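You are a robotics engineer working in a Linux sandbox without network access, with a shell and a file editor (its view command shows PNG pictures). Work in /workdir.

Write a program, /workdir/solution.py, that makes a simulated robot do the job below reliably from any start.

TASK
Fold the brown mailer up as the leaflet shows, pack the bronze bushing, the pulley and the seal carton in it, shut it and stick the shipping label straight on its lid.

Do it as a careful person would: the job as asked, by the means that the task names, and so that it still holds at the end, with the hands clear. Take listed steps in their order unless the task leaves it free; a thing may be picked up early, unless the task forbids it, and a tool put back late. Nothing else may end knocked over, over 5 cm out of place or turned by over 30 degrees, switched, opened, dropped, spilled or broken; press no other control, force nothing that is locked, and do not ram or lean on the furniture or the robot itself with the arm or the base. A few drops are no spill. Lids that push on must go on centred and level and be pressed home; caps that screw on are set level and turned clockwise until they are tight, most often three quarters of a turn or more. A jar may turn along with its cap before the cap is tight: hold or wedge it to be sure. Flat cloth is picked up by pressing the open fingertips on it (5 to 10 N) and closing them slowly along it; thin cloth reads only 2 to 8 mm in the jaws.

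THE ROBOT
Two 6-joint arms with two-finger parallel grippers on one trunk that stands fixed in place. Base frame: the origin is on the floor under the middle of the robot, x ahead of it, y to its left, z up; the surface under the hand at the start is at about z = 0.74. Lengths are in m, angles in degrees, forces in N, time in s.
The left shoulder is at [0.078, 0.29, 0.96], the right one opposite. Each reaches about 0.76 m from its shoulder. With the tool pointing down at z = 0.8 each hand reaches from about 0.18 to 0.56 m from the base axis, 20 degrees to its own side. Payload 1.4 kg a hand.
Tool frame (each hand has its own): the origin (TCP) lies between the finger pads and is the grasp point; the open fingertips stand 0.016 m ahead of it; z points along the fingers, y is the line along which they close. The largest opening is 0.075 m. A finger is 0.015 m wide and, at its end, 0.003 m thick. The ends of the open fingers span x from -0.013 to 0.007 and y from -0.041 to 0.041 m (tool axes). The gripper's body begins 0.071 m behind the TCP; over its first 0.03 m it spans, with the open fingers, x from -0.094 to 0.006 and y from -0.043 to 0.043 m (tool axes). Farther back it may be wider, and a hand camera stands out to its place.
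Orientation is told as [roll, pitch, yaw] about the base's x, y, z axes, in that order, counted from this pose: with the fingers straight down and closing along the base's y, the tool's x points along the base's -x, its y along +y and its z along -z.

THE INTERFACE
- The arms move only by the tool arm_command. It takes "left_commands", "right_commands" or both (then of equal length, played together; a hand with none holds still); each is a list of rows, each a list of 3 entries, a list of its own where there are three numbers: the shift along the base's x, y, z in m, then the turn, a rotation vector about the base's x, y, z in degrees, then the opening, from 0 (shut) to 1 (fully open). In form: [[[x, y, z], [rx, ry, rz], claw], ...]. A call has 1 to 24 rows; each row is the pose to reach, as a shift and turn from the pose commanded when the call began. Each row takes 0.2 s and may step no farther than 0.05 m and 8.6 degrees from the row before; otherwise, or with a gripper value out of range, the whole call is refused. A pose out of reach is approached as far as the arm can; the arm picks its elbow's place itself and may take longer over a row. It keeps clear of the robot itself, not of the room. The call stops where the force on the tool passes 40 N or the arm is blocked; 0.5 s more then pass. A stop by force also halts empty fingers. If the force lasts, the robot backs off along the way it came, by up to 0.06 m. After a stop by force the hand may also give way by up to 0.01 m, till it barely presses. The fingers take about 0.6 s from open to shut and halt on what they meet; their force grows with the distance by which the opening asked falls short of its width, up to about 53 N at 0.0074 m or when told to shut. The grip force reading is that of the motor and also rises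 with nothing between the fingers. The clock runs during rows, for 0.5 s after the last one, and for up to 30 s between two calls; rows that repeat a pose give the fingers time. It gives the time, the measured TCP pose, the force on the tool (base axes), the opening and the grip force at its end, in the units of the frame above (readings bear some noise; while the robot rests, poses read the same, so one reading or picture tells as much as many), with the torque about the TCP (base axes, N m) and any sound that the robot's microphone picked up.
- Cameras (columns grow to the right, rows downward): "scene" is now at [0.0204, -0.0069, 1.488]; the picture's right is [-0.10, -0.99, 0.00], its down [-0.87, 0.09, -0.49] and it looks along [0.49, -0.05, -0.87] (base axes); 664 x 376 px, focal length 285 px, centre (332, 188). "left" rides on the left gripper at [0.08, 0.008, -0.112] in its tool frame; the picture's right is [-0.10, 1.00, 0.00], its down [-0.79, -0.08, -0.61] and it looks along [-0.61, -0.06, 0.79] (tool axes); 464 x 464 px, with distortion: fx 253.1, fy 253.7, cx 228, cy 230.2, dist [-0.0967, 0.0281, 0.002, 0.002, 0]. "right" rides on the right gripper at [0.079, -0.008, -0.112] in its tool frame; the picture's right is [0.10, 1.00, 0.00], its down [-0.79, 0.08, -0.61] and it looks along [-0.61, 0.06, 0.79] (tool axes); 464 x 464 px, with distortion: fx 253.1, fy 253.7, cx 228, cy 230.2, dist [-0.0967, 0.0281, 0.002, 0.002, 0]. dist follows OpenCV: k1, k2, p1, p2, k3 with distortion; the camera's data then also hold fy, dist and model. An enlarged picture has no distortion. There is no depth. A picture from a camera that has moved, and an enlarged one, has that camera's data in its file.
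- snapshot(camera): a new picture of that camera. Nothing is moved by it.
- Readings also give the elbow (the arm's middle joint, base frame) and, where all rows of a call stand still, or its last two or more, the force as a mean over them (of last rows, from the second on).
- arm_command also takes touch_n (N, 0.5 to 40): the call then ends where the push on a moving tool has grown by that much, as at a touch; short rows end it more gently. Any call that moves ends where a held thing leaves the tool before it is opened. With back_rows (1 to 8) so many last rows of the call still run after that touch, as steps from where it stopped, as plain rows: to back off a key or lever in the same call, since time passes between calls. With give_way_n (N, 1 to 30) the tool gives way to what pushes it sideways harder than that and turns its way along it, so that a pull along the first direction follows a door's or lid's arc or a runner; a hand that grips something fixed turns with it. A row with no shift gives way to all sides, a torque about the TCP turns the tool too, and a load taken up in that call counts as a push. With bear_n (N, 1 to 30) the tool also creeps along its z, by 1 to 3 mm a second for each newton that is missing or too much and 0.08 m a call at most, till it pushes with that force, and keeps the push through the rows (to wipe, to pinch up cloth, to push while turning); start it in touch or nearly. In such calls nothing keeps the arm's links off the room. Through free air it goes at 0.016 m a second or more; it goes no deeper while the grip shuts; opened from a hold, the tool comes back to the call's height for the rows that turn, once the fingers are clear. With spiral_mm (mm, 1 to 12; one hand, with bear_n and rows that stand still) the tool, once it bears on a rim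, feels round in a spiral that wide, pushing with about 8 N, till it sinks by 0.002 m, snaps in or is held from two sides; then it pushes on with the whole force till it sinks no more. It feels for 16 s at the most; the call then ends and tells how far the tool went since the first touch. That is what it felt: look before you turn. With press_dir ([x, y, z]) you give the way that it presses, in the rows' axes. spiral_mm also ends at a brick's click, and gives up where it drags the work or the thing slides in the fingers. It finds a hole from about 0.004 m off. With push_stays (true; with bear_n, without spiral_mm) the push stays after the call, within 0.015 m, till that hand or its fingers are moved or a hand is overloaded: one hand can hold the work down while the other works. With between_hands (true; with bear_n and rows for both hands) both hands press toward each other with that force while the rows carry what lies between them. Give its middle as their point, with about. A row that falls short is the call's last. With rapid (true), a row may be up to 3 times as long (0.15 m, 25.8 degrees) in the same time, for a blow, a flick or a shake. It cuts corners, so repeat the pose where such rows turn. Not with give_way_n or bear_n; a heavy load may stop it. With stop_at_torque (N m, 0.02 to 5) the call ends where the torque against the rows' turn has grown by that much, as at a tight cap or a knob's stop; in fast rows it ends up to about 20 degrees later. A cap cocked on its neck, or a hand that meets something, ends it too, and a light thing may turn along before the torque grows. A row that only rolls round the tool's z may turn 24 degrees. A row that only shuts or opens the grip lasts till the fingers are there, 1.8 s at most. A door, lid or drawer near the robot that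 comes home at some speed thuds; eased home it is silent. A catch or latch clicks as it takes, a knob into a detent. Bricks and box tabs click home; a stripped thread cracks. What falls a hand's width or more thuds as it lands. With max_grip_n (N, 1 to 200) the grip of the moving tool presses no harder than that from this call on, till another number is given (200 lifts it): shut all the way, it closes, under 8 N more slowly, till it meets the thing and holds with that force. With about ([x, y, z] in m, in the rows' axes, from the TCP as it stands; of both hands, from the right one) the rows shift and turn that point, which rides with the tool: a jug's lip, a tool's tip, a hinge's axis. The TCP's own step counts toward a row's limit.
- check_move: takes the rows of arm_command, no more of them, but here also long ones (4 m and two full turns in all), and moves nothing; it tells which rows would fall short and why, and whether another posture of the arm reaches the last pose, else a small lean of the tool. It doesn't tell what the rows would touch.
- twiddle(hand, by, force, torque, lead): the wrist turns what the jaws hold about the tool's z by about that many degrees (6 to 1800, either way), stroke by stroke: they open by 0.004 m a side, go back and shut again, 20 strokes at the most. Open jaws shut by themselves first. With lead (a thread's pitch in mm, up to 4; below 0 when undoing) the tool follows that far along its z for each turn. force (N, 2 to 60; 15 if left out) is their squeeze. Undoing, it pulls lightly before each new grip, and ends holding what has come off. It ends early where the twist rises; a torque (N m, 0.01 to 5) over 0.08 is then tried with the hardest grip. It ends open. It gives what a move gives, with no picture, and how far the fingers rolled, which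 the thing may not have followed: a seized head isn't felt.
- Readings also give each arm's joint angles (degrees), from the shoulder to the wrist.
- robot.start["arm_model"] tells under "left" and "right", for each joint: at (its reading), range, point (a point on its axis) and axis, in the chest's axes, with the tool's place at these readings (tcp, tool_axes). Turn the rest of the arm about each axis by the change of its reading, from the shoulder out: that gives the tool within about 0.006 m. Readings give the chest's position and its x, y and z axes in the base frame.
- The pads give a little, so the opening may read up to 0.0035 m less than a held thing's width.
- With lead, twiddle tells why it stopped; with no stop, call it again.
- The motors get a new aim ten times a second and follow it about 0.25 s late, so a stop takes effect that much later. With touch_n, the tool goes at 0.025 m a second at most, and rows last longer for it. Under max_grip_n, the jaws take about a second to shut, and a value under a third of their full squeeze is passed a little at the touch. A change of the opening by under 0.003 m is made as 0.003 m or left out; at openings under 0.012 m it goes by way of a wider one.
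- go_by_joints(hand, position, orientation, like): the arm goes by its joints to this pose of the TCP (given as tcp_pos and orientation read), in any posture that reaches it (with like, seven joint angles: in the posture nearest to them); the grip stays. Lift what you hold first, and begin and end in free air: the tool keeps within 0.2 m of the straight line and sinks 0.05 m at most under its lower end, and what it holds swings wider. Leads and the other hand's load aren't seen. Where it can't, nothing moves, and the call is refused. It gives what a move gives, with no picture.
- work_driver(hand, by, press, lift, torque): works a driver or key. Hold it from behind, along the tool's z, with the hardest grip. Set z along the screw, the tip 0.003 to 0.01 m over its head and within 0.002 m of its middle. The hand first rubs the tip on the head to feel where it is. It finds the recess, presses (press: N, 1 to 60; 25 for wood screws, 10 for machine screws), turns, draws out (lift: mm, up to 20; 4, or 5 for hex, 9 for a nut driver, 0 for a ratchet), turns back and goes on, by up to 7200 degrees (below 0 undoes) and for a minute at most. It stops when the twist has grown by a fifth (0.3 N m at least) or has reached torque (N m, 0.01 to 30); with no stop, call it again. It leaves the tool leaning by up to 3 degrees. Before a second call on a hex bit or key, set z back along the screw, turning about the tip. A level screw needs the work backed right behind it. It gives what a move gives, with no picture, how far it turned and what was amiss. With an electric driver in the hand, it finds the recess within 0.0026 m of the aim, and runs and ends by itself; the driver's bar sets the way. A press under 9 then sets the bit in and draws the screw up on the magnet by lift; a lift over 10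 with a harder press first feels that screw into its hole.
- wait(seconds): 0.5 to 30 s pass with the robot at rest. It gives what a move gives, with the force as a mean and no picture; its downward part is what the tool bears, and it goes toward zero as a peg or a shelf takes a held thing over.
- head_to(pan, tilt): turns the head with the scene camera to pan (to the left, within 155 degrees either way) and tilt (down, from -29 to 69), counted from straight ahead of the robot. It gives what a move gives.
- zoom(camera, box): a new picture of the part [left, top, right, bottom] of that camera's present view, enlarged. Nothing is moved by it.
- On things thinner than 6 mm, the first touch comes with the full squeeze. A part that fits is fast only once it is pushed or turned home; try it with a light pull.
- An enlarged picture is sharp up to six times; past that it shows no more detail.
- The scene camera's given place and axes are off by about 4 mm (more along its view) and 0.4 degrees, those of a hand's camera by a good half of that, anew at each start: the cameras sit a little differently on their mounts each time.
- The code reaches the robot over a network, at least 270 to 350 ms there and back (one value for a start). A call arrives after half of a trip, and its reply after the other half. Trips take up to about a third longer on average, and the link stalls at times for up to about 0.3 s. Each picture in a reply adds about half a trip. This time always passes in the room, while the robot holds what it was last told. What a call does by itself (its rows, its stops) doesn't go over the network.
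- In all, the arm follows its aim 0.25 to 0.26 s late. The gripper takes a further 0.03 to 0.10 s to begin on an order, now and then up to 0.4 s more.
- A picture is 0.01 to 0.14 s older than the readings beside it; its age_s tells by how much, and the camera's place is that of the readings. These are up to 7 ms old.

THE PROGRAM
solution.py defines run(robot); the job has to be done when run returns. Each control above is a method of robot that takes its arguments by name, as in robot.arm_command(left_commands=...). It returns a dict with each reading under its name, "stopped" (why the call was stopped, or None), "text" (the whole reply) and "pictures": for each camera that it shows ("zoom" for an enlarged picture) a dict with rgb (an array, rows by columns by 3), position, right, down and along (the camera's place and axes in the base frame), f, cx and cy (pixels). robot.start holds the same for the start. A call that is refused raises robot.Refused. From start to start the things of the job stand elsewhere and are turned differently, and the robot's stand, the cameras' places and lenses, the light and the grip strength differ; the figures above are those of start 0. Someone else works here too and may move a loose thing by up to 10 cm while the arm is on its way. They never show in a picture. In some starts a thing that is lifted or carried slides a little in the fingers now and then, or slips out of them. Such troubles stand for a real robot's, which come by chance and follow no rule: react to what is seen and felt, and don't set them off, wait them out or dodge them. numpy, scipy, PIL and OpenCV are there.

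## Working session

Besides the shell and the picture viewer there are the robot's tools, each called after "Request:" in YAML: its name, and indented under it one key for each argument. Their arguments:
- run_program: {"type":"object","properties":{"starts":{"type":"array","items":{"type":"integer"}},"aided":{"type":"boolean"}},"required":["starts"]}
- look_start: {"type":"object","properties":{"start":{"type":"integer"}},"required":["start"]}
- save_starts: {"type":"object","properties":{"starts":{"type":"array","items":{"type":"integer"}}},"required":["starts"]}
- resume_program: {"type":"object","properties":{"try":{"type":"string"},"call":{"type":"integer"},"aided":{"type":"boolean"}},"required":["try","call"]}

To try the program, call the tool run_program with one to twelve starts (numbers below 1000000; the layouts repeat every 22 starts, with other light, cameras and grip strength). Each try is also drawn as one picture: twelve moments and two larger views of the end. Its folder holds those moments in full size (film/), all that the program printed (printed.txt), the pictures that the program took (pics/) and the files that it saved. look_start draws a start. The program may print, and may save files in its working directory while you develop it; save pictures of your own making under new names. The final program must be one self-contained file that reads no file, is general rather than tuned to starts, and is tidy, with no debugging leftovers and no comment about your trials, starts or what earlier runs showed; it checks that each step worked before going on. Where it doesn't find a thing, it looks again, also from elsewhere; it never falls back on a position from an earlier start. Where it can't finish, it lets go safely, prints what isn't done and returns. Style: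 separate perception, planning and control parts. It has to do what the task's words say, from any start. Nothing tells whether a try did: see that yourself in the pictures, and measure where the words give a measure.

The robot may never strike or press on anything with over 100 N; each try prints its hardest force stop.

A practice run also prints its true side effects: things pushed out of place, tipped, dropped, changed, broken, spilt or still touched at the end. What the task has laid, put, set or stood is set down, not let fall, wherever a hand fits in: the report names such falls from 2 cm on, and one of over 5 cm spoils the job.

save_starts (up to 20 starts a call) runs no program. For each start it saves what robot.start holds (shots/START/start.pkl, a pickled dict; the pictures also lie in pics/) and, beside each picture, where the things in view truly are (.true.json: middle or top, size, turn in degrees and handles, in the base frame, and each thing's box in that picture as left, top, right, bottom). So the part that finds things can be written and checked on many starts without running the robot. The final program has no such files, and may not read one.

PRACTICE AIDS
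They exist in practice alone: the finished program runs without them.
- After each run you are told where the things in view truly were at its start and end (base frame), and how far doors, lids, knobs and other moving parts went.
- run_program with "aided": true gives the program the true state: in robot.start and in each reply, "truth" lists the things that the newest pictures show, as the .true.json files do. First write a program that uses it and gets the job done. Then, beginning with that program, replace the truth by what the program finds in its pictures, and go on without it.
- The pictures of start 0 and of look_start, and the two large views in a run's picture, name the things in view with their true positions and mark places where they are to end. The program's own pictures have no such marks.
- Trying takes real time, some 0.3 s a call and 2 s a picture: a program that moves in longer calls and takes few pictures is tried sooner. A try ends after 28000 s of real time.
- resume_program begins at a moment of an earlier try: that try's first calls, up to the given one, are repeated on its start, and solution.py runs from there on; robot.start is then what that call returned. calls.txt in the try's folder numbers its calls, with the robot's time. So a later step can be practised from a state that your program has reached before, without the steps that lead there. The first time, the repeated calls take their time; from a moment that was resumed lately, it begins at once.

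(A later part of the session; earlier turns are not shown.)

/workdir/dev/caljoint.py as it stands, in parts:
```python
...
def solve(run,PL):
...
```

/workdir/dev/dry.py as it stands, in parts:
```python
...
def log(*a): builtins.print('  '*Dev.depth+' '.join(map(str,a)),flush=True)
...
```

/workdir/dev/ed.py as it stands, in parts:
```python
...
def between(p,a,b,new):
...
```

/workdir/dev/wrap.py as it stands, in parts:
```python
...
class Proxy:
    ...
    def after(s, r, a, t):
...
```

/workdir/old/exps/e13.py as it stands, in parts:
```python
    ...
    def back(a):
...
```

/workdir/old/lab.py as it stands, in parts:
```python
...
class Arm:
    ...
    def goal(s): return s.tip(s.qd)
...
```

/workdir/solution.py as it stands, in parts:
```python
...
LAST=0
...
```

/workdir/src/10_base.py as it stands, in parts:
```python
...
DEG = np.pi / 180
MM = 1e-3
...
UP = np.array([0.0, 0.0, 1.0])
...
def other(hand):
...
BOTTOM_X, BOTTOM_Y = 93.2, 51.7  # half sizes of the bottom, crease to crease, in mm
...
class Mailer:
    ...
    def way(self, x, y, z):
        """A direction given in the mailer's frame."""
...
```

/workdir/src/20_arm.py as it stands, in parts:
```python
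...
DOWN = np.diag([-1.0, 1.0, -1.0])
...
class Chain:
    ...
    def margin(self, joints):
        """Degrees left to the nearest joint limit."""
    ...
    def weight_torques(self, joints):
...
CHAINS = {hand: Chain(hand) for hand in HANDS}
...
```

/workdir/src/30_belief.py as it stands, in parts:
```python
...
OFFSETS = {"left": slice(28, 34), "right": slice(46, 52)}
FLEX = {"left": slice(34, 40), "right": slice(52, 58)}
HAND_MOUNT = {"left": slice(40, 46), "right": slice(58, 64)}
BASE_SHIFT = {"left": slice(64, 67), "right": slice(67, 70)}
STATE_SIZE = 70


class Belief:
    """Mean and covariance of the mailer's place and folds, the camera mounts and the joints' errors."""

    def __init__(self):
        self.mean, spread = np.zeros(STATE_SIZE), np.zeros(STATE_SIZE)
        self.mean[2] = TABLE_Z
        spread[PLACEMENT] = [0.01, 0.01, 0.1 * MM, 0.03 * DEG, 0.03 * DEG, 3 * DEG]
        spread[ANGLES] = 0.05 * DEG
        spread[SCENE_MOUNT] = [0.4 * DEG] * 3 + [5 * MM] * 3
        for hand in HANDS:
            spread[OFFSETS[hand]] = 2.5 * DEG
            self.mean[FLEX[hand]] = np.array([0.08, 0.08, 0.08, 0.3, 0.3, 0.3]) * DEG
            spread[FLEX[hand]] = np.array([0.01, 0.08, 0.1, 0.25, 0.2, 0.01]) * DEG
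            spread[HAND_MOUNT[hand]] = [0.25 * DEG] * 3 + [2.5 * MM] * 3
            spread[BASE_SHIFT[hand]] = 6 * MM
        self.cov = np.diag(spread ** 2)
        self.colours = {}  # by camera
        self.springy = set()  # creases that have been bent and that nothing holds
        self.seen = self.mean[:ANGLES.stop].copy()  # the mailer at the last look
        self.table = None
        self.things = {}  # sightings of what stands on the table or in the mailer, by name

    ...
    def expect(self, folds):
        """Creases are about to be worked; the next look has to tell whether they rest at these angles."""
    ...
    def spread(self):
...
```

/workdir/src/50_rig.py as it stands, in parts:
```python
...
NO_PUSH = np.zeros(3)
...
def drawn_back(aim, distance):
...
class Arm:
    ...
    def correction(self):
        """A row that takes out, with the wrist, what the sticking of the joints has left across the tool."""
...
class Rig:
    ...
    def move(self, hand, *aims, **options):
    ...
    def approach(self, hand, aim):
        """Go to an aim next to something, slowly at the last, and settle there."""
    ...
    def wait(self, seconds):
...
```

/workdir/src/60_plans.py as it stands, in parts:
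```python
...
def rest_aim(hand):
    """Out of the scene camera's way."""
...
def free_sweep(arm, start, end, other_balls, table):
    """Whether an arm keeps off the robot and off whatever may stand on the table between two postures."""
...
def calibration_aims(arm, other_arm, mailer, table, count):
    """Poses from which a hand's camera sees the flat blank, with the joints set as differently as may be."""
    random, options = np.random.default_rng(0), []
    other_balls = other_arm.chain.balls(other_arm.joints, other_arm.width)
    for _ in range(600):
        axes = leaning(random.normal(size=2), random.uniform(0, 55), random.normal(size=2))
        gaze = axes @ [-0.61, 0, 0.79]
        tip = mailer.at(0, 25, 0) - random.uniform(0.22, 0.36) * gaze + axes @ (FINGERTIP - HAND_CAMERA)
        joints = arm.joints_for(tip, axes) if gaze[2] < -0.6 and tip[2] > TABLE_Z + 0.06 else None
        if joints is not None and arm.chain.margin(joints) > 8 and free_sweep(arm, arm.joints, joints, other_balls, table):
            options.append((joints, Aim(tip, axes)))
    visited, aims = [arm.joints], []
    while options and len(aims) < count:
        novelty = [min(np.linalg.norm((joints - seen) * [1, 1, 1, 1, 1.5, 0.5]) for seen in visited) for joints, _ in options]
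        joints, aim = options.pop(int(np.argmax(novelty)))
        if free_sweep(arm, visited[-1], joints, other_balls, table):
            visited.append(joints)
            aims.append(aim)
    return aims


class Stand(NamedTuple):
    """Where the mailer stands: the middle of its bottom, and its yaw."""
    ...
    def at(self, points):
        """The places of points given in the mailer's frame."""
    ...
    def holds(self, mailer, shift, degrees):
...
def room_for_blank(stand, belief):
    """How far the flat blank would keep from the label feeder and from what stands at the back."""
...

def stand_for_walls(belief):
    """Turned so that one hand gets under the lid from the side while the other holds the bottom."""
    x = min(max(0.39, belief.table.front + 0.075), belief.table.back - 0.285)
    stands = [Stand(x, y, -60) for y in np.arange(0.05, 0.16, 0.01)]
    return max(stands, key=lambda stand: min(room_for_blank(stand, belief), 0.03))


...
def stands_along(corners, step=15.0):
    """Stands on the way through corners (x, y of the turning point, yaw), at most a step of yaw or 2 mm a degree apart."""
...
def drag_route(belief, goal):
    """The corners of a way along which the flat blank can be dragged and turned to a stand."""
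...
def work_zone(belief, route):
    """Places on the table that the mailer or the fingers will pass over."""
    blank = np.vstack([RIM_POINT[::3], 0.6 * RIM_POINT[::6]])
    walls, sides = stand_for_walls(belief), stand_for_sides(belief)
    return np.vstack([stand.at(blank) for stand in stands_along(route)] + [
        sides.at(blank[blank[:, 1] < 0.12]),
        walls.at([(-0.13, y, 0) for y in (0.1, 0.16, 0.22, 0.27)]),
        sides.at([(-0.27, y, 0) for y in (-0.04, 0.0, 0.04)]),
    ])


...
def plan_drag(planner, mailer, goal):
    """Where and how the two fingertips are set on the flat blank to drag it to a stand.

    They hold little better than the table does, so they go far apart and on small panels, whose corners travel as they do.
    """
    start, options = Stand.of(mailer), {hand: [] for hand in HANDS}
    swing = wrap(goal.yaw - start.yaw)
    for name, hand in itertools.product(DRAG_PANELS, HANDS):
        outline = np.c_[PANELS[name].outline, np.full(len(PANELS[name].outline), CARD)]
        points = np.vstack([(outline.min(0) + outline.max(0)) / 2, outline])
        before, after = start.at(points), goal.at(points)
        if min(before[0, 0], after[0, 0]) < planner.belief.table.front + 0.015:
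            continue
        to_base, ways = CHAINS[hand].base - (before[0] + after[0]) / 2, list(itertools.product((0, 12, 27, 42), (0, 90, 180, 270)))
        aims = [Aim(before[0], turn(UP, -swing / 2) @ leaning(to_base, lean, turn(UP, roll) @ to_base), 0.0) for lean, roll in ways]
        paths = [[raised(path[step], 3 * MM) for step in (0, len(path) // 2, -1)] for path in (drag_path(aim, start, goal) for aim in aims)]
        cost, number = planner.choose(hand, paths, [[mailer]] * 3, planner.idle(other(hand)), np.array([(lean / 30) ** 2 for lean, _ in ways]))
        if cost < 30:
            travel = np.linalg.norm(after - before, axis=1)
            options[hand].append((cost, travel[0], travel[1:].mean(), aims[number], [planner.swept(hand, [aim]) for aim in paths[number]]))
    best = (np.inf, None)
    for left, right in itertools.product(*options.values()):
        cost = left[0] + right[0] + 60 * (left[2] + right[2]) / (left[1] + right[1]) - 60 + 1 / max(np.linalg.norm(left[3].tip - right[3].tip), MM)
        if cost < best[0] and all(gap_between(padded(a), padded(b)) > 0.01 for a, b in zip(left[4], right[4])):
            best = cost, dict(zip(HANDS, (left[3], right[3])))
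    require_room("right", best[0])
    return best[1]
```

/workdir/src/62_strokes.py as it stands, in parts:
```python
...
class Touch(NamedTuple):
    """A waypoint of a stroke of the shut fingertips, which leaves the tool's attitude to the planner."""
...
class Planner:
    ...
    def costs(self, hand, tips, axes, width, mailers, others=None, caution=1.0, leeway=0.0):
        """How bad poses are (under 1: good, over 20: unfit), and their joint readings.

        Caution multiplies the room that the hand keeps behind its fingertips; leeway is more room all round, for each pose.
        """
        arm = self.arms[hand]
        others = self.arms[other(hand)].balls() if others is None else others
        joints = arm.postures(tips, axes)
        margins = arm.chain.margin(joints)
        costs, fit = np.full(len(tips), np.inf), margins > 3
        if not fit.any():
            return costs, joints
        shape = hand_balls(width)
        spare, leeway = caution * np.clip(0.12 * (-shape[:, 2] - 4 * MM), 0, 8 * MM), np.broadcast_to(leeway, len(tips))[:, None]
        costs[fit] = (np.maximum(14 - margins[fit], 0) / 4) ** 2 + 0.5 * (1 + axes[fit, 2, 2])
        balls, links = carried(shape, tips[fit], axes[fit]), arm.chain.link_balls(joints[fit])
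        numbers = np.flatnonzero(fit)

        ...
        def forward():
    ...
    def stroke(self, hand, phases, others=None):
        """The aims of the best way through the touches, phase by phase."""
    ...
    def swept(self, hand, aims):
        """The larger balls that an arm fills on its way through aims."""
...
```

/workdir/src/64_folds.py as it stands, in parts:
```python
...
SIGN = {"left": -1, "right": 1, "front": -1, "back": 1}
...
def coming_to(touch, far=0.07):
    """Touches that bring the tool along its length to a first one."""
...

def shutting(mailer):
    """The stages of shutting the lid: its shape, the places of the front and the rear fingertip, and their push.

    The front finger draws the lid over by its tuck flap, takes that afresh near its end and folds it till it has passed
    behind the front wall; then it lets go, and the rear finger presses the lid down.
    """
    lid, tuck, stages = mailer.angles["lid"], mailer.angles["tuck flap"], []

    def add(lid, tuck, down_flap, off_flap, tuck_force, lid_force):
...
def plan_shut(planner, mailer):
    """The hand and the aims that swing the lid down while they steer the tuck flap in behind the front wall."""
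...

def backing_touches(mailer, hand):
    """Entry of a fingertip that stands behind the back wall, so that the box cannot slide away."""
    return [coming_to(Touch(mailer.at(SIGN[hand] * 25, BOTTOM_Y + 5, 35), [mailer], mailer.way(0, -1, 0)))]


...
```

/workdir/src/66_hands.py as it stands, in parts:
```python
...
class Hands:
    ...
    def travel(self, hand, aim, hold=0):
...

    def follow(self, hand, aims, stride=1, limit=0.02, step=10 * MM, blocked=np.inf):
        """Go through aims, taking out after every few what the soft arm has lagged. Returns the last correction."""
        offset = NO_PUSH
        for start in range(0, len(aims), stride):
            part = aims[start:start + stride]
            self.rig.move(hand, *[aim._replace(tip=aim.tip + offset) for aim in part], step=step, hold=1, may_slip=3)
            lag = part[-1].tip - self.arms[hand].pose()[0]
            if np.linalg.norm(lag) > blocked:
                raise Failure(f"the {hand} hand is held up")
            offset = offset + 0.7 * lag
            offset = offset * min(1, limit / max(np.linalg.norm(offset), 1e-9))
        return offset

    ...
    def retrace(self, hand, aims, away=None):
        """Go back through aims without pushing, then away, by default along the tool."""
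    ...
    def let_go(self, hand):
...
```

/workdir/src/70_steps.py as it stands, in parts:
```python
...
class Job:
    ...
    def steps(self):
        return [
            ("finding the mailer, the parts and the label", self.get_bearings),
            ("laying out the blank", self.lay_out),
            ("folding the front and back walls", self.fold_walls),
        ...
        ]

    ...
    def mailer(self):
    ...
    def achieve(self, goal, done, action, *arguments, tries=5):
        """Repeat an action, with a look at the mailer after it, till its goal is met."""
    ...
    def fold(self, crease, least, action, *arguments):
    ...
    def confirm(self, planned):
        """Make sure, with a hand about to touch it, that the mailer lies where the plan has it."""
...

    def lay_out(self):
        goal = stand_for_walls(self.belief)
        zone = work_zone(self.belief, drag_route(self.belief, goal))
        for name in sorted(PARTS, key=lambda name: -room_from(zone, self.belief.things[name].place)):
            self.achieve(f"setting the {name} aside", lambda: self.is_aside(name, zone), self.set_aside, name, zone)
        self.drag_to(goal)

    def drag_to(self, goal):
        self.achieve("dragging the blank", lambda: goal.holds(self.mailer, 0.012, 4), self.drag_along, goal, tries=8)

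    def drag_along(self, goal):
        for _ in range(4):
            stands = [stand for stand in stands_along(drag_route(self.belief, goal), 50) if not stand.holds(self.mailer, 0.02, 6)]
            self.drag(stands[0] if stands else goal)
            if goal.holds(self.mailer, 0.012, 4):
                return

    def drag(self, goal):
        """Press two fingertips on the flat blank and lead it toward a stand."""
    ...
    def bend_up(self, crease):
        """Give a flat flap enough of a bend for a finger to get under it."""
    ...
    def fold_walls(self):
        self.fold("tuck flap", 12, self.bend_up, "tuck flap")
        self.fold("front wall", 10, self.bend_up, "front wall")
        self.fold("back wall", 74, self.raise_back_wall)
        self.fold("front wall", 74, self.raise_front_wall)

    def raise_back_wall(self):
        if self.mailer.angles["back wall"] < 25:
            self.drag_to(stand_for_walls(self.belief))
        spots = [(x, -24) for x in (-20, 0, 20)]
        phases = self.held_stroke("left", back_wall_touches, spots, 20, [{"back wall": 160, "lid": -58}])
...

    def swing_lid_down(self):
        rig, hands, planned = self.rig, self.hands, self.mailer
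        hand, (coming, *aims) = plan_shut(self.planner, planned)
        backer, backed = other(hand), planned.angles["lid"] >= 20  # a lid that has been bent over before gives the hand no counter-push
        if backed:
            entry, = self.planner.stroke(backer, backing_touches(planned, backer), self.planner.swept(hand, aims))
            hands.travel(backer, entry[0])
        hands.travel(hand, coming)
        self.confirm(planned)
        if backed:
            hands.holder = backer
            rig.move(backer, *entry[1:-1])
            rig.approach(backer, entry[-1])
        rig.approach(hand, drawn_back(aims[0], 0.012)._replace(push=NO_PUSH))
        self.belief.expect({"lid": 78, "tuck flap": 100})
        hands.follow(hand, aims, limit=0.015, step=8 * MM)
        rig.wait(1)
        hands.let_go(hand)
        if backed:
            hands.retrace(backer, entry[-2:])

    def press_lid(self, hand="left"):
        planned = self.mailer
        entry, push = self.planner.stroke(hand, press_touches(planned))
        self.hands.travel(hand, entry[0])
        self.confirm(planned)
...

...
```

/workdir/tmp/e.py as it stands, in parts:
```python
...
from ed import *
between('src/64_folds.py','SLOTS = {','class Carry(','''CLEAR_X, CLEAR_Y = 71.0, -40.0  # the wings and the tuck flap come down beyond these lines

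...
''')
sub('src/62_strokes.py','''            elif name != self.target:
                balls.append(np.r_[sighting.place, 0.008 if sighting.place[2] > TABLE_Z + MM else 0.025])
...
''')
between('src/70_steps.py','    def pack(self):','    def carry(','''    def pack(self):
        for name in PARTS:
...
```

```bash
cd /workdir && for r in runs/109_start* runs/110_start* ; do if grep -q "> the lid$" $r/trace.txt; then echo -n "$(basename $r) "; grep -B3 -m1 "== shutting" $r/log.txt | grep look | tail -1 | grep -o "([-0-9,]*)" | head -1 | tr '\n' ' '; awk '/> the lid$/{n++} n==1' $r/trace.txt | sed -n 6,24p | sed 's/.* w[0-9]* //; s/ \(bw\|lW\|rW\|fw\|.be\|.fe\)=[-0-9]*//g; s/(\([0-9]*\),[-0-9]*,[-0-9]*/(\1/' | tr -s ' \n' ' ' | cut -c1-230; echo; fi; done | grep -v '^$'; awk '/> the lid$/{n++} n==1' runs/110_start36/trace.txt | head -26
```

```text
109_start1  tf=71 tf=78 tf=74 (400) l=-12 l=9 l=28 tf=80 l=46 (402) l=50 tf=82 l=42 (401) l=50 tf=89 l=54 tf=94 (411) l=52 tf=107 (420) tf=112 (423) l=57 tf=115 (419) l=62 tf=112 (418) l=65 tf=109 (408) l=74 tf=102 (405) l=84 tf=96 l=92 tf=8
109_start10  l=-33 tf=73 l=-12 tf=77 l=9 l=25 l=38 tf=79 l=45 tf=72 (399) l=50 tf=76 l=52 tf=90 (406) tf=101 (421) tf=110 (424) l=56 tf=115 (423) l=62 tf=111 (421) l=66 tf=107 (410) l=74 tf=102 (408) l=84 tf=96 l=90 tf=90 
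109_start11  l=-14 tf=76 l=8 tf=86 l=30 tf=89 l=40 (414) tf=96 (404) tf=86 (401) l=51 tf=92 l=53 tf=99 (416) tf=110 (423) l=51 tf=117 (429) l=53 tf=120 (425) l=61 tf=118 (425) l=64 tf=116 (412) l=80 tf=98 (411) l=86 tf=93 l=92 tf=88 
109_start12  l=-9 l=14 l=34 l=46 (401) l=51 tf=78 l=46 tf=76 (399) l=52 tf=82 l=53 tf=90 (403) tf=101 (412) l=50 tf=112 (416) l=55 tf=116 (412) l=61 tf=113 l=65 tf=111 (400) l=75 tf=102 (398) l=84 tf=96 l=90 tf=89 
109_start16 (404,35,-88)  tf=74 l=-14 tf=82 l=2 l=21 l=34 (403) l=37 tf=85 (393) tf=76 (391) l=44 tf=89 (390) l=48 tf=98 (399) tf=114 (406) tf=124 (409) l=43 tf=130 (407) l=51 (405) l=58 tf=127 (394) l=67 tf=106 (392) l=83 tf=96 l=89 tf=91 l=92 tf=88 
109_start18  l=-14 tf=81 l=8 tf=89 l=26 tf=92 (398) tf=101 (397) l=38 tf=96 (385) l=42 tf=85 (383) l=48 tf=92 l=50 tf=106 (397) tf=116 (413) l=52 tf=108 (417) l=57 tf=111 (414) l=64 tf=107 l=67 (403) l=81 tf=98 l=86 tf=93 l=92 tf=88 
109_start19 (402,29,-90)  tf=72 l=-13 tf=82 l=6 l=25 l=34 l=40 tf=84 (399) l=42 tf=73 (389) l=50 tf=78 tf=95 (401) tf=111 (409) tf=119 (414) tf=123 (410) l=59 tf=118 (409) l=63 tf=117 (400) l=74 tf=102 (398) l=83 tf=96 l=91 tf=88 
109_start3  l=-14 tf=84 l=8 l=23 l=39 (415) l=42 tf=74 (408) l=52 tf=78 tf=87 (413) tf=102 (426) tf=110 (430) l=56 tf=115 (428) l=62 tf=112 l=64 tf=109 (416) l=74 tf=102 (413) l=83 tf=96 l=92 tf=88 
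109_start6  l=-15 tf=82 l=5 tf=85 l=21 l=35 tf=87 l=40 (395) l=43 tf=74 (391) l=50 tf=81 l=52 tf=95 (400) tf=106 (409) l=46 tf=116 l=54 tf=118 (407) l=60 tf=116 (406) l=63 tf=114 (396) l=74 tf=102 (394) l=83 tf=96 l=89 tf=90 l=92 tf=88 
110_start15  tf=71 l=-14 tf=78 l=6 l=26 tf=80 l=34 (404) l=39 tf=83 (402) l=43 tf=73 (398) l=49 tf=80 l=51 tf=93 (403) l=53 tf=103 (416) l=50 tf=113 (421) l=54 tf=115 (417) l=62 tf=112 (416) l=64 tf=110 (407) l=75 tf=102 (406) l=82 tf=96 l=91
110_start22  l=-15 tf=81 l=4 l=22 l=33 l=38 tf=84 (399) l=40 tf=74 (396) l=46 tf=83 l=49 tf=95 (402) tf=109 (414) l=44 tf=123 (413) l=49 (410) l=56 (410) l=60 tf=120 (400) l=73 tf=103 (398) l=81 tf=98 l=91 tf=89 
110_start29 (406,34,-89)  l=-15 tf=82 l=3 l=20 tf=85 l=32 (405) l=37 tf=83 l=41 tf=74 (398) l=48 tf=80 (397) l=51 tf=92 (405) tf=104 (416) tf=116 (420) l=54 (418) l=61 l=64 tf=113 (407) l=75 tf=102 (404) l=82 tf=97 l=91 tf=88 
110_start31  l=-36 l=-12 tf=93 l=8 l=26 l=32 tf=92 (417) l=39 (416) l=42 tf=78 (407) l=51 tf=83 l=54 tf=94 (420) tf=105 (430) l=51 tf=114 (434) l=56 tf=117 (431) l=62 tf=114 l=64 (418) l=73 tf=103 (416) l=83 tf=96 l=90 tf=90 
110_start32  (398) l=-14 (364) (364) l=-7 (360) l=-12 (306 tilt 31) l=-30 tf=70 (217 tilt 8) (218 tilt 8) 
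110_start36 (404) (403) l=-37 l=-13 l=3 tf=84 l=21 tf=90 l=33 l=37 tf=93 l=41 tf=80 (399) l=53 tf=82 l=55 tf=88 (409) l=53 tf=101 (419) tf=108 (424) tf=112 (419) l=63 tf=107 (418) l=65 (405) l=76 tf=101 (403) l=86 tf=94 l=91 tf=88 
110_start39  (393) l=-12 tf=75 l=9 l=27 tf=78 l=40 (393) l=44 tf=82 l=46 tf=74 (390) l=51 tf=80 l=53 tf=88 (397) tf=106 (401) l=51 tf=114 (409) l=54 tf=116 (407) l=61 tf=113 (406) l=65 tf=111 (393) l=74 tf=102 (392) l=83 tf=96 l=91 tf=89 
110_start42  tf=76 l=-16 tf=87 l=4 l=20 l=33 l=39 tf=84 (395) l=41 tf=75 (393) l=46 tf=84 l=50 tf=94 (398) tf=109 (409) l=46 tf=121 (412) l=49 tf=124 (408) l=56 tf=123 (408) l=61 tf=120 (399) l=74 tf=102 (395) l=82 tf=97 l=91 tf=88 
> the lid
#807 l [-14 124 201] lag[0 2 0] F[-2 -3 -1] w58  
#809 l [-10 128 180] lag[1 0 10] F[1 3 1] w58  
#810 l [-6 133 161] lag[2 -2 15] F[1 4 2] w58  tf=70
#811 l [-4 133 158] lag[-0 -2 18] F[-1 -3 -1] w58  
#812 l [1 133 159] lag[-5 -2 16] F[1 3 1] w58 (404,31,-89) 
#813 l [3 133 159] lag[-7 -2 17] F[-1 -1 0] w58  
#814 l [1 139 153] lag[-2 -6 11] F[1 5 2] w58 (403,31,-89) l=-37
#815 l [-2 80 185] lag[1 -4 1] F[1 4 1] w58  l=-13
#816 l [-2 46 174] lag[2 -5 0] F[2 5 3] w58  bw=91 l=3 tf=84
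#817 l [-1 17 156] lag[2 -2 1] F[1 4 2] w58  l=21 tf=90
#818 l [-2 2 140] lag[4 -3 -2] F[-1 0 3] w58  l=33
#819 l [0 -17 121] lag[3 -1 -4] F[-3 -3 2] w50  l=37 tf=93
#820 l [2 -24 116] lag[1 -3 -4] F[-2 -1 3] w65  l=41 tf=80
#821 l [2 -31 105] lag[-1 6 2] F[3 4 2] w57 (399,31,-89) l=53 tf=82
#822 l [0 -30 102] lag[-0 13 6] F[3 2 2] w54  l=55 tf=88
#823 l [-3 -18 103] lag[3 9 7] F[2 2 2] w47 (409,33,-90) l=53 tf=101
#824 l [-2 -8 103] lag[4 1 5] F[2 3 1] w44 (419,32,-90) tf=108
#825 l [0 -7 99] lag[3 -8 1] F[2 2 -0] w41 (424,31,-90) lW=93 rW=94 tf=112
#826 l [0 -17 89] lag[3 -8 -0] F[1 3 1] w41 (419,31,-90) l=63 tf=107
#827 l [0 -20 86] lag[3 -11 -5] F[-1 2 3] w41 (418,31,-90) l=65
#828 l [-1 -44 77] lag[4 1 1] F[-2 -1 2] w54 (405,30,-89) l=76 tf=101
#829 l [-1 -48 69] lag[4 7 7] F[-2 -2 3] w58 (403,30,-89) l=86 tf=94
#830 l [-0 -48 62] lag[4 12 9] F[-1 -3 3] w58  l=91 tf=88
#831 l [-0 -47 63] lag[4 15 5] F[-2 -5 10] w58  
#833 l [-11 -42 133] lag[-2 1 0] F[2 0 -1] w58  
```

```bash
cd /workdir && cat > tmp/ed1.py <<'E'
import sys; sys.path.insert(0,'dev'); from ed import *
sub('src/30_belief.py','''            spread[OFFSETS[hand]] = 2.5 * DEG
            self.mean[FLEX[hand]] = np.array([0.08, 0.08, 0.08, 0.3, 0.3, 0.3]) * DEG
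            spread[FLEX[hand]] = np.array([0.01, 0.08, 0.1, 0.25, 0.2, 0.01]) * DEG
            spread[HAND_MOUNT[hand]] = [0.25 * DEG] * 3 + [2.5 * MM] * 3
            spread[BASE_SHIFT[hand]] = 6 * MM
        self.cov = np.diag(spread ** 2)
''','''            spread[OFFSETS[hand]] = np.array([0.6, 0.6, 0.6, 3, 2, 3]) * DEG
            self.mean[FLEX[hand]] = np.array([0.08, 0.05, 0.07, 0.33, 0.28, 0.3]) * DEG
            spread[FLEX[hand]] = np.array([0.01, 0.06, 0.06, 0.15, 0.15, 0.01]) * DEG
            spread[HAND_MOUNT[hand]] = [0.25 * DEG] * 3 + [2.5 * MM] * 3
            self.mean[BASE_SHIFT[hand]], spread[BASE_SHIFT[hand]] = 3 * MM * UP, 3 * MM
        ties = zeroing_ties()
        self.mean, self.cov = ties @ self.mean, ties * spread ** 2 @ ties.T
''')
sub('src/30_belief.py','''STATE_SIZE = 70

''','''STATE_SIZE = 70


def zeroing_ties():
    """Each arm's shift nearly cancels what its joints' errors do to the TCP when the tool points down in front of it."""
    ties = np.eye(STATE_SIZE)
    for hand, chain in CHAINS.items():
        joints = chain.solve(chain.base + [0.32, 0, 0.08], DOWN)
        tcp, _, points, axes = chain.forward(joints)
        slopes = np.cross(axes, tcp - points).T
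        ties[BASE_SHIFT[hand], OFFSETS[hand]] = -slopes
        ties[BASE_SHIFT[hand], FLEX[hand]] = -slopes * chain.weight_torques(joints)
    return ties

''')
sub('src/60_plans.py','''        if joints is not None and arm.chain.margin(joints) > 8 and free_sweep(arm, arm.joints, joints, other_balls, table):
''','''        if joints is None or arm.chain.margin(joints) < 8 or joints[2] < 52 * DEG:  # a stretched arm reads less truly
            continue
        if free_sweep(arm, arm.joints, joints, other_balls, table):
''')
sub('src/62_strokes.py','''        margins = arm.chain.margin(joints)
''','''        margins = np.minimum(arm.chain.margin(joints), np.nan_to_num(arm.chain.solve(tips, axes)[:, 2] / DEG) - 22)
''')
sub('src/60_plans.py','''def stand_for_walls(belief):
    """Turned so that one hand gets under the lid from the side while the other holds the bottom."""
    x = min(max(0.39, belief.table.front + 0.075), belief.table.back - 0.285)
    stands = [Stand(x, y, -60) for y in np.arange(0.05, 0.16, 0.01)]
    return max(stands, key=lambda stand: min(room_for_blank(stand, belief), 0.03))
''','''def clear_of_feeder(belief, x, yaw):
    return max([Stand(x, y, yaw) for y in np.arange(0.05, 0.2, 0.01)], key=lambda stand: min(room_for_blank(stand, belief), 0.03))


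def stand_for_tuck(belief):
    """With the tuck flap within easy reach of the left hand."""
    return clear_of_feeder(belief, max(0.40, belief.table.front + 0.065), -35)


def stand_for_walls(belief):
    """Turned so that one hand gets under the lid from the side while the other holds the bottom."""
    return clear_of_feeder(belief, min(max(0.39, belief.table.front + 0.075), belief.table.back - 0.285), -60)
''')
sub('src/60_plans.py','''for stand in stands_along(route)] + [
''','''for stand in stands_along(route) + [walls]] + [
''')
sub('src/60_plans.py','''        if min(before[0, 0], after[0, 0]) < planner.belief.table.front + 0.015:
''','''        if min(before[0, 0], after[0, 0]) < planner.belief.table.front + 0.015 or mailer.angles[name] > 8:
''')
sub('src/70_steps.py','''        goal = stand_for_walls(self.belief)
        zone =''','''        goal = stand_for_tuck(self.belief)
        zone =''')
sub('src/70_steps.py','''    def drag_to(self, goal):
        self.achieve("dragging the blank", lambda: goal.holds(self.mailer, 0.012, 4), self.drag_along, goal, tries=8)

    def drag_along(self, goal):
        for _ in range(4):
            stands = [stand for stand in stands_along(drag_route(self.belief, goal), 50) if not stand.holds(self.mailer, 0.02, 6)]
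            self.drag(stands[0] if stands else goal)
            if goal.holds(self.mailer, 0.012, 4):
                return
''','''    def drag_to(self, goal, shift=0.012, degrees=4):
        def arrived():
            return goal.holds(self.mailer, shift, degrees)

        self.achieve("dragging the blank", arrived, self.drag_along, goal, arrived, tries=8)

    def drag_along(self, goal, arrived):
        for _ in range(4):
            stands = [stand for stand in stands_along(drag_route(self.belief, goal), 50) if not stand.holds(self.mailer, 0.02, 6)]
            self.drag(stands[0] if stands else goal)
            if arrived():
                return
''')
sub('src/70_steps.py','''self.set_aside, name, zone)
        self.drag_to(goal)
''','''self.set_aside, name, zone)
''')
sub('src/70_steps.py','''        self.fold("tuck flap", 12, self.bend_up, "tuck flap")
        self.fold("front wall", 10, self.bend_up, "front wall")
        self.fold("back wall", 74, self.raise_back_wall)
        self.fold("front wall", 74, self.raise_front_wall)

    def raise_back_wall(self):
        if self.mailer.angles["back wall"] < 25:
            self.drag_to(stand_for_walls(self.belief))
''','''        self.fold("tuck flap", 12, self.bend_up_at, stand_for_tuck(self.belief), 0.025, "tuck flap")
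        self.fold("front wall", 10, self.bend_up_at, stand_for_walls(self.belief), 0.015, "front wall")
        self.fold("back wall", 74, self.raise_back_wall)
        self.fold("front wall", 74, self.raise_front_wall)

    def bend_up_at(self, stand, within, crease):
        self.drag_to(stand, within, within / (3 * MM))
        self.bend_up(crease)

    def raise_back_wall(self):
        if self.mailer.angles["back wall"] < 25:
            self.drag_to(stand_for_walls(self.belief), 0.02, 5)
''')
sub('src/64_folds.py','''def backing_touches(mailer, hand):
    """Entry of a fingertip that stands behind the back wall, so that the box cannot slide away."""
    return [coming_to(Touch(mailer.at(SIGN[hand] * 25, BOTTOM_Y + 5, 35), [mailer], mailer.way(0, -1, 0)))]
''','''def backing_touches(mailer, hand, end):
    """Entry of a fingertip that stands next to the front or the back wall, so that the box cannot slide that way."""
    shapes = [mailer] + [shape for shape, *_ in shutting(mailer)[:DRAWING_STAGES]] * (end == "front")
    return [coming_to(Touch(mailer.at(SIGN[hand] * 25, SIGN[end] * (BOTTOM_Y + 5), 35), shapes, mailer.way(0, -SIGN[end], 0)))]
''')
sub('src/64_folds.py','''def shutting(mailer):''','''DRAWING_STAGES = 5  # of those below, the ones in which an open lid pulls the box forward


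def shutting(mailer):''')
between('src/70_steps.py','''    def swing_lid_down(self):''','''    def press_lid(''','''    def swing_lid_down(self):
        """Swing the lid down with one hand while the other keeps the box from sliding.

        An open lid pulls the box forward; one that has been bent over before lets it be pushed back.
        """
        rig, hands, planned = self.rig, self.hands, self.mailer
        hand, (coming, *aims) = plan_shut(self.planner, planned)
        backer, end = other(hand), "front" if planned.angles["lid"] < 20 else "back"
        count = DRAWING_STAGES if end == "front" else len(aims)
        entry, = self.planner.stroke(backer, backing_touches(planned, backer, end), self.planner.swept(hand, aims[:count]))
        hands.travel(backer, entry[0])
        hands.travel(hand, coming)
        self.confirm(planned)
        hands.holder = backer
        rig.move(backer, *entry[1:-1])
        rig.approach(backer, entry[-1])
        rig.approach(hand, drawn_back(aims[0], 0.012)._replace(push=NO_PUSH))
        self.belief.expect({"lid": 78, "tuck flap": 100})
        offset = hands.follow(hand, aims[:count], limit=0.015, step=8 * MM, blocked=0.03)
        hands.retrace(backer, entry)
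        hands.follow(hand, aims[count:], limit=0.015, step=8 * MM, offset=offset)
        rig.wait(1)
        hands.let_go(hand)

''')
sub('src/66_hands.py','''blocked=np.inf):
        """Go through aims, taking out after every few what the soft arm has lagged. Returns the last correction."""
        offset = NO_PUSH
''','''blocked=np.inf, offset=NO_PUSH):
        """Go through aims, taking out after every few what the soft arm has lagged. Returns the last correction."""
''')
E
python3 tmp/ed1.py && sed -n '/def swing_lid_down/,/def press_lid/p' src/70_steps.py | tail -8; cat dev/dd.sh; cat dev/dry.py | head -70
```

```text
        self.belief.expect({"lid": 78, "tuck flap": 100})
        offset = hands.follow(hand, aims[:count], limit=0.015, step=8 * MM, blocked=0.03)
        hands.retrace(backer, entry)
        hands.follow(hand, aims[count:], limit=0.015, step=8 * MM, offset=offset)
        rig.wait(1)
        hands.let_go(hand)

    def press_lid(self, hand="left"):
#!/bin/bash
# dev/dd.sh START [LAST] [python]: dry run from the end of the bearings
cd /workdir; d=$(ls -d runs/087_start$1 | tail -1); m=$(python3 -c "import pickle;print(list(pickle.load(open('$d/marks.pkl','rb')))[-1])")
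OMP_NUM_THREADS=1 OPENBLAS_NUM_THREADS=1 timeout 560 python3 dev/dry.py $(basename $d) $m ${2:-8} "Dev.step=1;$3" > tmp/dry$1.txt 2>&1
"python3 dev/dry.py RUN MARK [LAST] [python] : runs the plans with an ideal robot and ideal card"
import sys,os; sys.path.insert(0,'/workdir/dev'); import mk,pickle,numpy as np
os.makedirs('/workdir/tmp/dry%d'%os.getpid(),exist_ok=True); os.chdir('/workdir/tmp/dry%d'%os.getpid())
exec(compile(mk.source(sys.argv[3] if len(sys.argv)>3 else 8),'solution.py','exec'))
def log(*a): builtins.print('  '*Dev.depth+' '.join(map(str,a)),flush=True)
Dev.tell=float(os.environ.get('TELL',8))
class R:
    start=pickle.load(open('/workdir/shots/5/start.pkl','rb')); Refused=KeyError
job=Dev.job=Job(R()); restore_state(job,mk.blob(*sys.argv[1:3])[1]); B=job.belief
def play(s,rows,hold=0,may_slip=0,**o):
    n=max(map(len,rows.values())); gap=1; mar=99; low=9; body=9
    for k in range(n):
        for h,r in rows.items(): a=s.arms[h]; a.row=r[min(k,len(r)-1)]; a.joints=a.row.wanted; a.width=max(a.row.width,getattr(Dev,'held',{}).get(h,0)); mar=min(mar,a.chain.margin(a.joints))
        L={h:a.balls() for h,a in s.arms.items()}
        gap=min(gap,gap_between(*L.values())); low=min([low]+[(L[h][66:,2]-L[h][66:,3]).min()-TABLE_Z for h in rows]); body=min([body]+[room_to_body(s.arms[h].chain.balls(s.arms[h].row.command,s.arms[h].width)[:-12]).min() for h in rows])
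    Dev.n+=1
    if gap<0.022 or mar<4 or low<0.008 or body<-0.006: log('!',[f.name for f in traceback.extract_stack()[-5:-1]],list(rows),'gap %.0f margin %.0f low %.0f body %.0f'%(gap*1e3,mar,low*1e3,body*1e3))
    return {}
Rig.play=play; Rig.settle=Rig.turn_head=Rig.wait=Rig.resync=lambda *a,**k:None
def look(s,**k): B.trust(B.mean[:22].copy(),.01,3,2); B.seen=B.mean[:22].copy()
def glance(s): B.seen[:6]=B.mean[:6]
Eyes.look,Eyes.glance=look,glance
Eyes.find=lambda s,n:B.things[n]; Eyes.sight_from=lambda s,h,n,*a:B.things[n]
Eyes.spot=lambda s,n,near,reach=.05:Sighting(near,job.mailer.yaw,float(reach>.04))
_grip=Hands.grip
def grip(s,h,f,width=0.0,push=NO_PUSH):
    t=job.planner.target; Dev.held={h:Dev.cw-.002 if t in PARTS else .058 if width else 0}; job.rig.clicks+=1; return _grip(s,h,f,width,push)
_pc=plan_carry
def plan_carry(*a):
    c=_pc(*a); Dev.cw=c.width; return c
_open=Hands.open
def open_(s,*a): Dev.held={}; _open(s,*a)
Hands.grip,Hands.open=grip,open_
if len(sys.argv)>4: exec(sys.argv[4])
t=time.time()
for Dev.step,(name,step) in list(enumerate(job.steps()))[Dev.step:LAST+1]:
    log('#%d == %s (%.0f s)'%(Dev.n,name,time.time()-t)); step()
log('ok',Dev.n,'%.0f s'%(time.time()-t))
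```

```bash
cd /workdir && python3 - <<'E'
import sys; sys.path.insert(0,'dev'); from ed import *
sub('src/70_steps.py','''        hands.retrace(backer, entry)
''','''        hands.retrace(backer, entry)
        hands.travel(backer, rest_aim(backer))
''')
E
cat > dev/dd.sh <<'E'
#!/bin/bash
# dev/dd.sh RUN_startN [LAST] [python]: dry run from the end of the bearings
cd /workdir; m=$(grep -m1 "== laying out" runs/$1/log.txt | grep -o "^#[0-9]*" | tr -d '#')
OMP_NUM_THREADS=1 OPENBLAS_NUM_THREADS=1 timeout 560 python3 dev/dry.py $1 $m ${2:-8} "Dev.step=1;$3" > tmp/dry_$1.txt 2>&1
E
dev/dd.sh 110_start24 8 & dev/dd.sh 110_start4 8; wait; cut -c1-170 tmp/dry_110_start24.txt; echo; grep -n "pinch\|cost\|!\|Err\|ok" tmp/dry_110_start4.txt | cut -c1-170
```

```text
#53 == laying out the blank (0 s)
#53 > setting the seal carton aside
  cost left 13 best_option<best_option
  carry lean 28 cost 12.6
  carry take lean 28 put tilt 4 z [-0.52, 0.03, -0.85] x [0.9, 0.0, -0.5]
#67 > setting the bronze bushing aside
  carry lean 0 cost 0.0
  carry take lean 0 put tilt 0 z [0.0, 0.0, -1.0] x [-1.0, 0.3, 0.0]
#81 == folding the front and back walls (1 s)
#81 > the tuck flap
  #81 > dragging the blank
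  pinch left [-30. 214.] z [0.17, 0.0, -0.98] tilt 52 cost 2.1
#99 > the front wall
  #99 > dragging the blank
  pinch left [ 40. -52.] z [0.34, -0.0, -0.94] tilt 52 cost 3.1
#117 > the back wall
  cost left 9 stroke<held_stroke
  cost left 9 stroke<held_stroke
#138 > the front wall
  cost left 16 hold<held_stroke
  ! ['held_stroke', 'hold_down', 'move', 'move_together'] ['left'] gap 442 margin 24 low 7 body 27
  ! ['let_go', 'withdraw', 'move', 'move_together'] ['left'] gap 75 margin 19 low 7 body 22
#159 == folding the ears (9 s)
#159 > the left back ear
  #159 > shifting the mailer
    plan left z [0.0, 0.0, -1.0] x [-1.0, -0.0, 0.0] cost 0.0
  #168 > easing the back wall
#197 > the left front ear
  #197 > easing the front wall
#226 > the right back ear
#243 > the right front ear
#260 == rolling the side walls (31 s)
#260 > the right side wall
  #260 > righting the back wall
  #272 > righting the front wall
    ! ['retrace', 'withdraw', 'move', 'move_together'] ['right'] gap 56 margin 24 low 99 body -7
  #284 > the right inner wall
    pinch right [163. -28.] z [0.0, 0.34, -0.94] tilt 36 cost 5.8
  cost left 12 hold<held_stroke
  ! ['roll', 'follow', 'move', 'move_together'] ['right'] gap 20 margin 46 low 97 body 71
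  ! ['roll', 'follow', 'move', 'move_together'] ['right'] gap 22 margin 49 low 87 body 70
#316 > the left side wall
  #316 > the left inner wall
    pinch left [-163.  -28.] z [0.0, 0.34, -0.94] tilt 36 cost 5.8
  cost right 19 hold<held_stroke
  ! ['roll', 'follow', 'move', 'move_together'] ['left'] gap 19 margin 54 low 97 body 74
  ! ['roll', 'follow', 'move', 'move_together'] ['left'] gap 21 margin 54 low 87 body 73
#348 == folding the tuck flap and the wings (40 s)
#348 > the tuck flap
  #348 > shifting the mailer
    plan left z [0.0, 0.0, -1.0] x [-1.0, 0.0, 0.0] cost 0.0
#376 > the left lid wing
  #376 > the left lid wing
    cost left 10 best_option<best_option
    plan left z [0.87, -0.08, -0.49] x [-0.5, -0.1, -0.9] cost 10.4
    cost left 10 best_option<best_option
    plan left z [0.87, -0.08, -0.49] x [-0.5, -0.1, -0.9] cost 10.4
#416 > the right lid wing
  #416 > the right lid wing
    plan right z [-0.94, -0.12, -0.32] x [0.3, -0.3, -0.9] cost 3.8
    plan right z [-0.94, -0.12, -0.32] x [0.3, -0.3, -0.9] cost 3.8
#456 == packing the parts (48 s)
#456 > packing the seal carton
  carry lean 0 cost 4.9
  carry take lean 0 put tilt 16 z [0.26, 0.07, -0.96] x [-1.0, 0.0, -0.3]
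#471 > packing the pulley
  carry lean 0 cost 7.5
  carry take lean 0 put tilt 22 z [-0.19, 0.33, -0.92] x [0.8, -0.5, -0.3]
#486 > packing the bronze bushing
  carry lean 0 cost 0.6
  carry take lean 0 put tilt 6 z [0.08, 0.08, -0.99] x [-1.0, 0.0, -0.1]
#501 == shutting the lid (50 s)
#501 > the lid
  plan left z [0.5, 0.15, -0.85] x [-0.9, 0.1, -0.5] cost 3.8
#530 > the lid
#538 == sticking the label on (53 s)
label at yaw -90 [0, 52, 1] take lean 45 cost 0.4
label at yaw -65 [0, 52, 1] take lean 45 cost 0.4
#538 > taking the label
  label at yaw -90 [0, 52, 1] take lean 45 cost 0.4
#549 > laying the label
#564 > pressing the label on
ok 583 56 s

3:  carry lean 20 cost 6.3
6:  carry lean 0 cost 0.0
11:  pinch left [-30. 214.] z [0.0, 0.0, -1.0] tilt 52 cost 1.9
14:  pinch left [ 40. -52.] z [0.17, -0.0, -0.98] tilt 52 cost 2.3
16:  cost left 9 stroke<held_stroke
17:  cost left 9 stroke<held_stroke
19:  cost left 42 hold<held_stroke
20:  ! ['held_stroke', 'hold_down', 'move', 'move_together'] ['left'] gap 474 margin 16 low 9 body -10
21:  ! ['let_go', 'withdraw', 'move', 'move_together'] ['left'] gap 109 margin 9 low 9 body -10
25:    plan left z [0.0, 0.0, -1.0] x [-1.0, -0.0, 0.0] cost 0.0
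36:    pinch right [163. -28.] z [0.0, 0.34, -0.94] tilt 36 cost 5.8
37:  cost left 11 hold<held_stroke
38:  ! ['roll', 'follow', 'move', 'move_together'] ['right'] gap 20 margin 47 low 97 body 63
41:    pinch left [-163.  -28.] z [0.0, 0.34, -0.94] tilt 36 cost 5.7
42:    ! ['act', 'bend_up', 'move', 'move_together'] ['left'] gap 522 margin 36 low 74 body -9
43:    ! ['grip', 'grip', 'move', 'move_together'] ['left'] gap 522 margin 36 low 74 body -9
44:  cost right 19 hold<held_stroke
45:  ! ['roll', 'follow', 'move', 'move_together'] ['left'] gap 20 margin 48 low 97 body 60
46:  ! ['roll', 'follow', 'move', 'move_together'] ['left'] gap 22 margin 47 low 87 body 58
50:    plan left z [0.0, 0.0, -1.0] x [-1.0, 0.0, 0.0] cost 0.0
53:    plan left z [0.87, -0.14, -0.48] x [-0.5, -0.2, -0.8] cost 6.0
54:    plan left z [0.87, -0.14, -0.48] x [-0.5, -0.2, -0.8] cost 6.0
57:    plan right z [-0.87, -0.18, -0.47] x [0.5, -0.3, -0.8] cost 4.1
58:    plan right z [-0.87, -0.18, -0.47] x [0.5, -0.3, -0.8] cost 4.1
61:  carry lean 0 cost 4.9
64:  carry lean 0 cost 7.6
67:  carry lean 0 cost 0.3
71:  plan left z [0.34, 0.16, -0.93] x [-0.9, 0.1, -0.3] cost 2.2
74:label at yaw -90 [0, 52, 1] take lean 45 cost 0.4
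75:label at yaw -65 [0, 52, -1] take lean 45 cost 0.4
77:  label at yaw -90 [0, 52, 1] take lean 45 cost 0.4
80:ok 588 63 s
```

```bash
cd /workdir && python3 - <<'E'
import sys; sys.path.insert(0,'dev'); from ed import *
sub('src/70_steps.py','("laying out the blank", self.lay_out)','("making room for the work", self.make_room)','def lay_out(self)','def make_room(self)')
E
sed -i 's/"== laying out"/"== laying out\\|== making room"/' dev/dd.sh
for s in 22 36 39; do echo "--- $s"; grep -B7 -A3 "not square\|slipped\|left the tool" runs/110_start$s/log.txt | grep -v "stops so far\|^--" | cut -c1-170 | head -42; done
```

```text
--- 22
  #91 spot seal carton p29 (376,492,-17) q0.88 true (376,491,748,-17) tilt 0
#92 look p30 1s (463,-66,-105) d(-4,-2,-1)  
#92 > setting the bronze bushing aside
  #93 spot bronze bushing p31 (599,102,43) q0.94 true (603,104,749,174) tilt 0
  carry lean 28 cost 12.4
  carry take lean 28 put tilt 2 z [-0.1, 0.44, -0.89] x [0.2, -0.9, -0.5]
  #95 hand bronze bushing p32 (599,107,-90) q0.87 true (603,104,749,174) tilt 0
!! Trouble with setting the bronze bushing aside: the bronze bushing is not square in the grip
#112 look p33 1s (463,-66,-105) d(-4,-2,-1)  
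#112 > setting the bronze bushing aside
  #113 spot bronze bushing p34 (609,87,-56) q0.92 true (613,89,749,143) tilt 0
  carry lean 28 cost 12.4
  carry take lean 28 put tilt 2 z [-0.1, 0.44, -0.89] x [0.2, -0.9, -0.5]
  #115 hand bronze bushing p35 (608,92,-72) q0.88 true (613,89,749,143) tilt 0
!! Trouble with setting the bronze bushing aside: the bronze bushing is not square in the grip
#133 look p38 5s (463,-66,-105) d(-4,-1,-1)  
#133 > setting the bronze bushing aside
  #134 spot bronze bushing p39 (653,45,0) q0.92 true (657,47,749,4) tilt 0
  cost left 31 best_option<best_option
  carry lean 44 cost 30.6
  carry take lean 44 put tilt 3 z [-0.64, 0.2, -0.74] x [0.7, -0.3, -0.7]
  #137 hand bronze bushing p40 (650,51,-45) q0.73 true (657,47,749,4) tilt 0
!! Trouble with setting the bronze bushing aside: the bronze bushing is not square in the grip
#155 look p43 5s (463,-68,-106) d(-4,-1,-0)  
#155 > setting the bronze bushing aside
  #156 spot bronze bushing p44 (667,32,54) q0.94 true (672,34,749,-3) tilt 0
--- 36
#49 look p22 2s (425,-40,-87) d(1,6,0)  
#49 == laying out the blank (101 s)
#49 > setting the bronze bushing aside
  #50 spot bronze bushing p23 (614,260,56) q0.96 true (616,253,749,130) tilt 0
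  carry lean 20 cost 6.3
  carry take lean 20 put tilt 2 z [0.15, 0.3, -0.94] x [-0.3, -0.9, -0.3]
  #52 hand bronze bushing p24 (612,265,43) q0.90 true (616,253,749,130) tilt 0
!! Trouble with setting the bronze bushing aside: the bronze bushing is not square in the grip
#69 look p25 1s (425,-40,-87) d(1,6,0)  
#69 > setting the bronze bushing aside
  #70 spot bronze bushing p26 (620,259,-84) q0.97 true (622,252,749,132) tilt 0
  carry lean 20 cost 6.3
  carry take lean 20 put tilt 2 z [0.15, 0.3, -0.94] x [-0.3, -0.9, -0.3]
  #72 hand bronze bushing p27 (616,264,31) q0.93 true (622,252,749,132) tilt 0
!! Trouble with setting the bronze bushing aside: the bronze bushing is not square in the grip
#89 look p28 1s (425,-40,-87) d(1,6,0)  
#89 > setting the bronze bushing aside
  #90 spot bronze bushing p29 (623,260,-88) q0.98 true (625,253,749,132) tilt 0
--- 39
#509 > the left side wall
  #509 > the left inner wall
    pinch left [-163.  -28.] z [0.0, 0.34, -0.94] tilt 36 cost 6.0
    #511 glance p88 1s (398,130,-90) d(1,-1,-1)  
  #519 look p89 4s (399,130,-90) d(2,-2,0) lI=16 
  #521 glance p90 1s (399,130,-90) d(3,-2,0)  
  #524 glance p91 1s (399,130,-90) d(3,-2,0)  
  #541 EXTRA {'stopped': 'stopped in row 4 (left hand): the held thing left the tool; the commanded pose is now the measured one'}
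  #548 EXTRA {'heard': 'click'}
#559 look p92 3s (399,130,-90) d(4,-2,0) lbe=90 lfe=90 lI=96 lO=90 lT=83 
#559 == folding the tuck flap and the wings (1725 s)
  #729 spot seal carton p113 (403,39,2) q0.77 true (401,41,751,3) tilt 0
#730 look p114 2s (397,34,-89) d(3,-2,0)  ERR tf+5
#730 > packing the pulley
  #731 spot pulley p115 (325,519,-93) q0.95 true (321,518,748,7) tilt 0
  carry lean 0 cost 6.8
  carry take lean 0 put tilt 22 z [-0.18, 0.34, -0.92] x [0.8, -0.5, -0.3]
  #733 hand pulley p116 (325,519,7) q0.94 true (321,518,748,7) tilt 0
!! Trouble with packing the pulley: the pulley is not square in the grip
#748 look p117 2s (397,34,-89) d(3,-2,0)  ERR tf+5
#748 > packing the pulley
  #749 spot pulley p118 (379,456,6) q0.94 true (375,456,748,12) tilt 0
  #772 spot pulley p121 (407,-7,-90) q0.94 true (407,-5,751,138) tilt 0
#773 look p122 2s (394,34,-90) d(3,-2,0)  ERR tf+5
#773 > packing the bronze bushing
  #774 spot bronze bushing p123 (346,595,50) q0.91 true (342,595,749,86) tilt 0
  carry lean 0 cost 0.6
  carry take lean 0 put tilt 6 z [0.08, 0.08, -0.99] x [-1.0, 0.0, -0.1]
  #776 hand bronze bushing p124 (347,596,-34) q0.79 true (342,595,749,86) tilt 0
  #783 EXTRA {'stopped': 'stopped in row 5 (left hand): the held thing left the tool; the commanded pose is now the measured one'}
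!! Trouble with packing the bronze bushing: stopped in row 5 (left hand): the held thing left the tool; the commanded pose is now the measured one
#792 look p125 2s (394,34,-90) d(3,-2,0)  ERR tf+5
#792 > packing the bronze bushing
  #793 spot bronze bushing p126 (344,593,-92) q0.91 true (341,594,749,90) tilt 0
```

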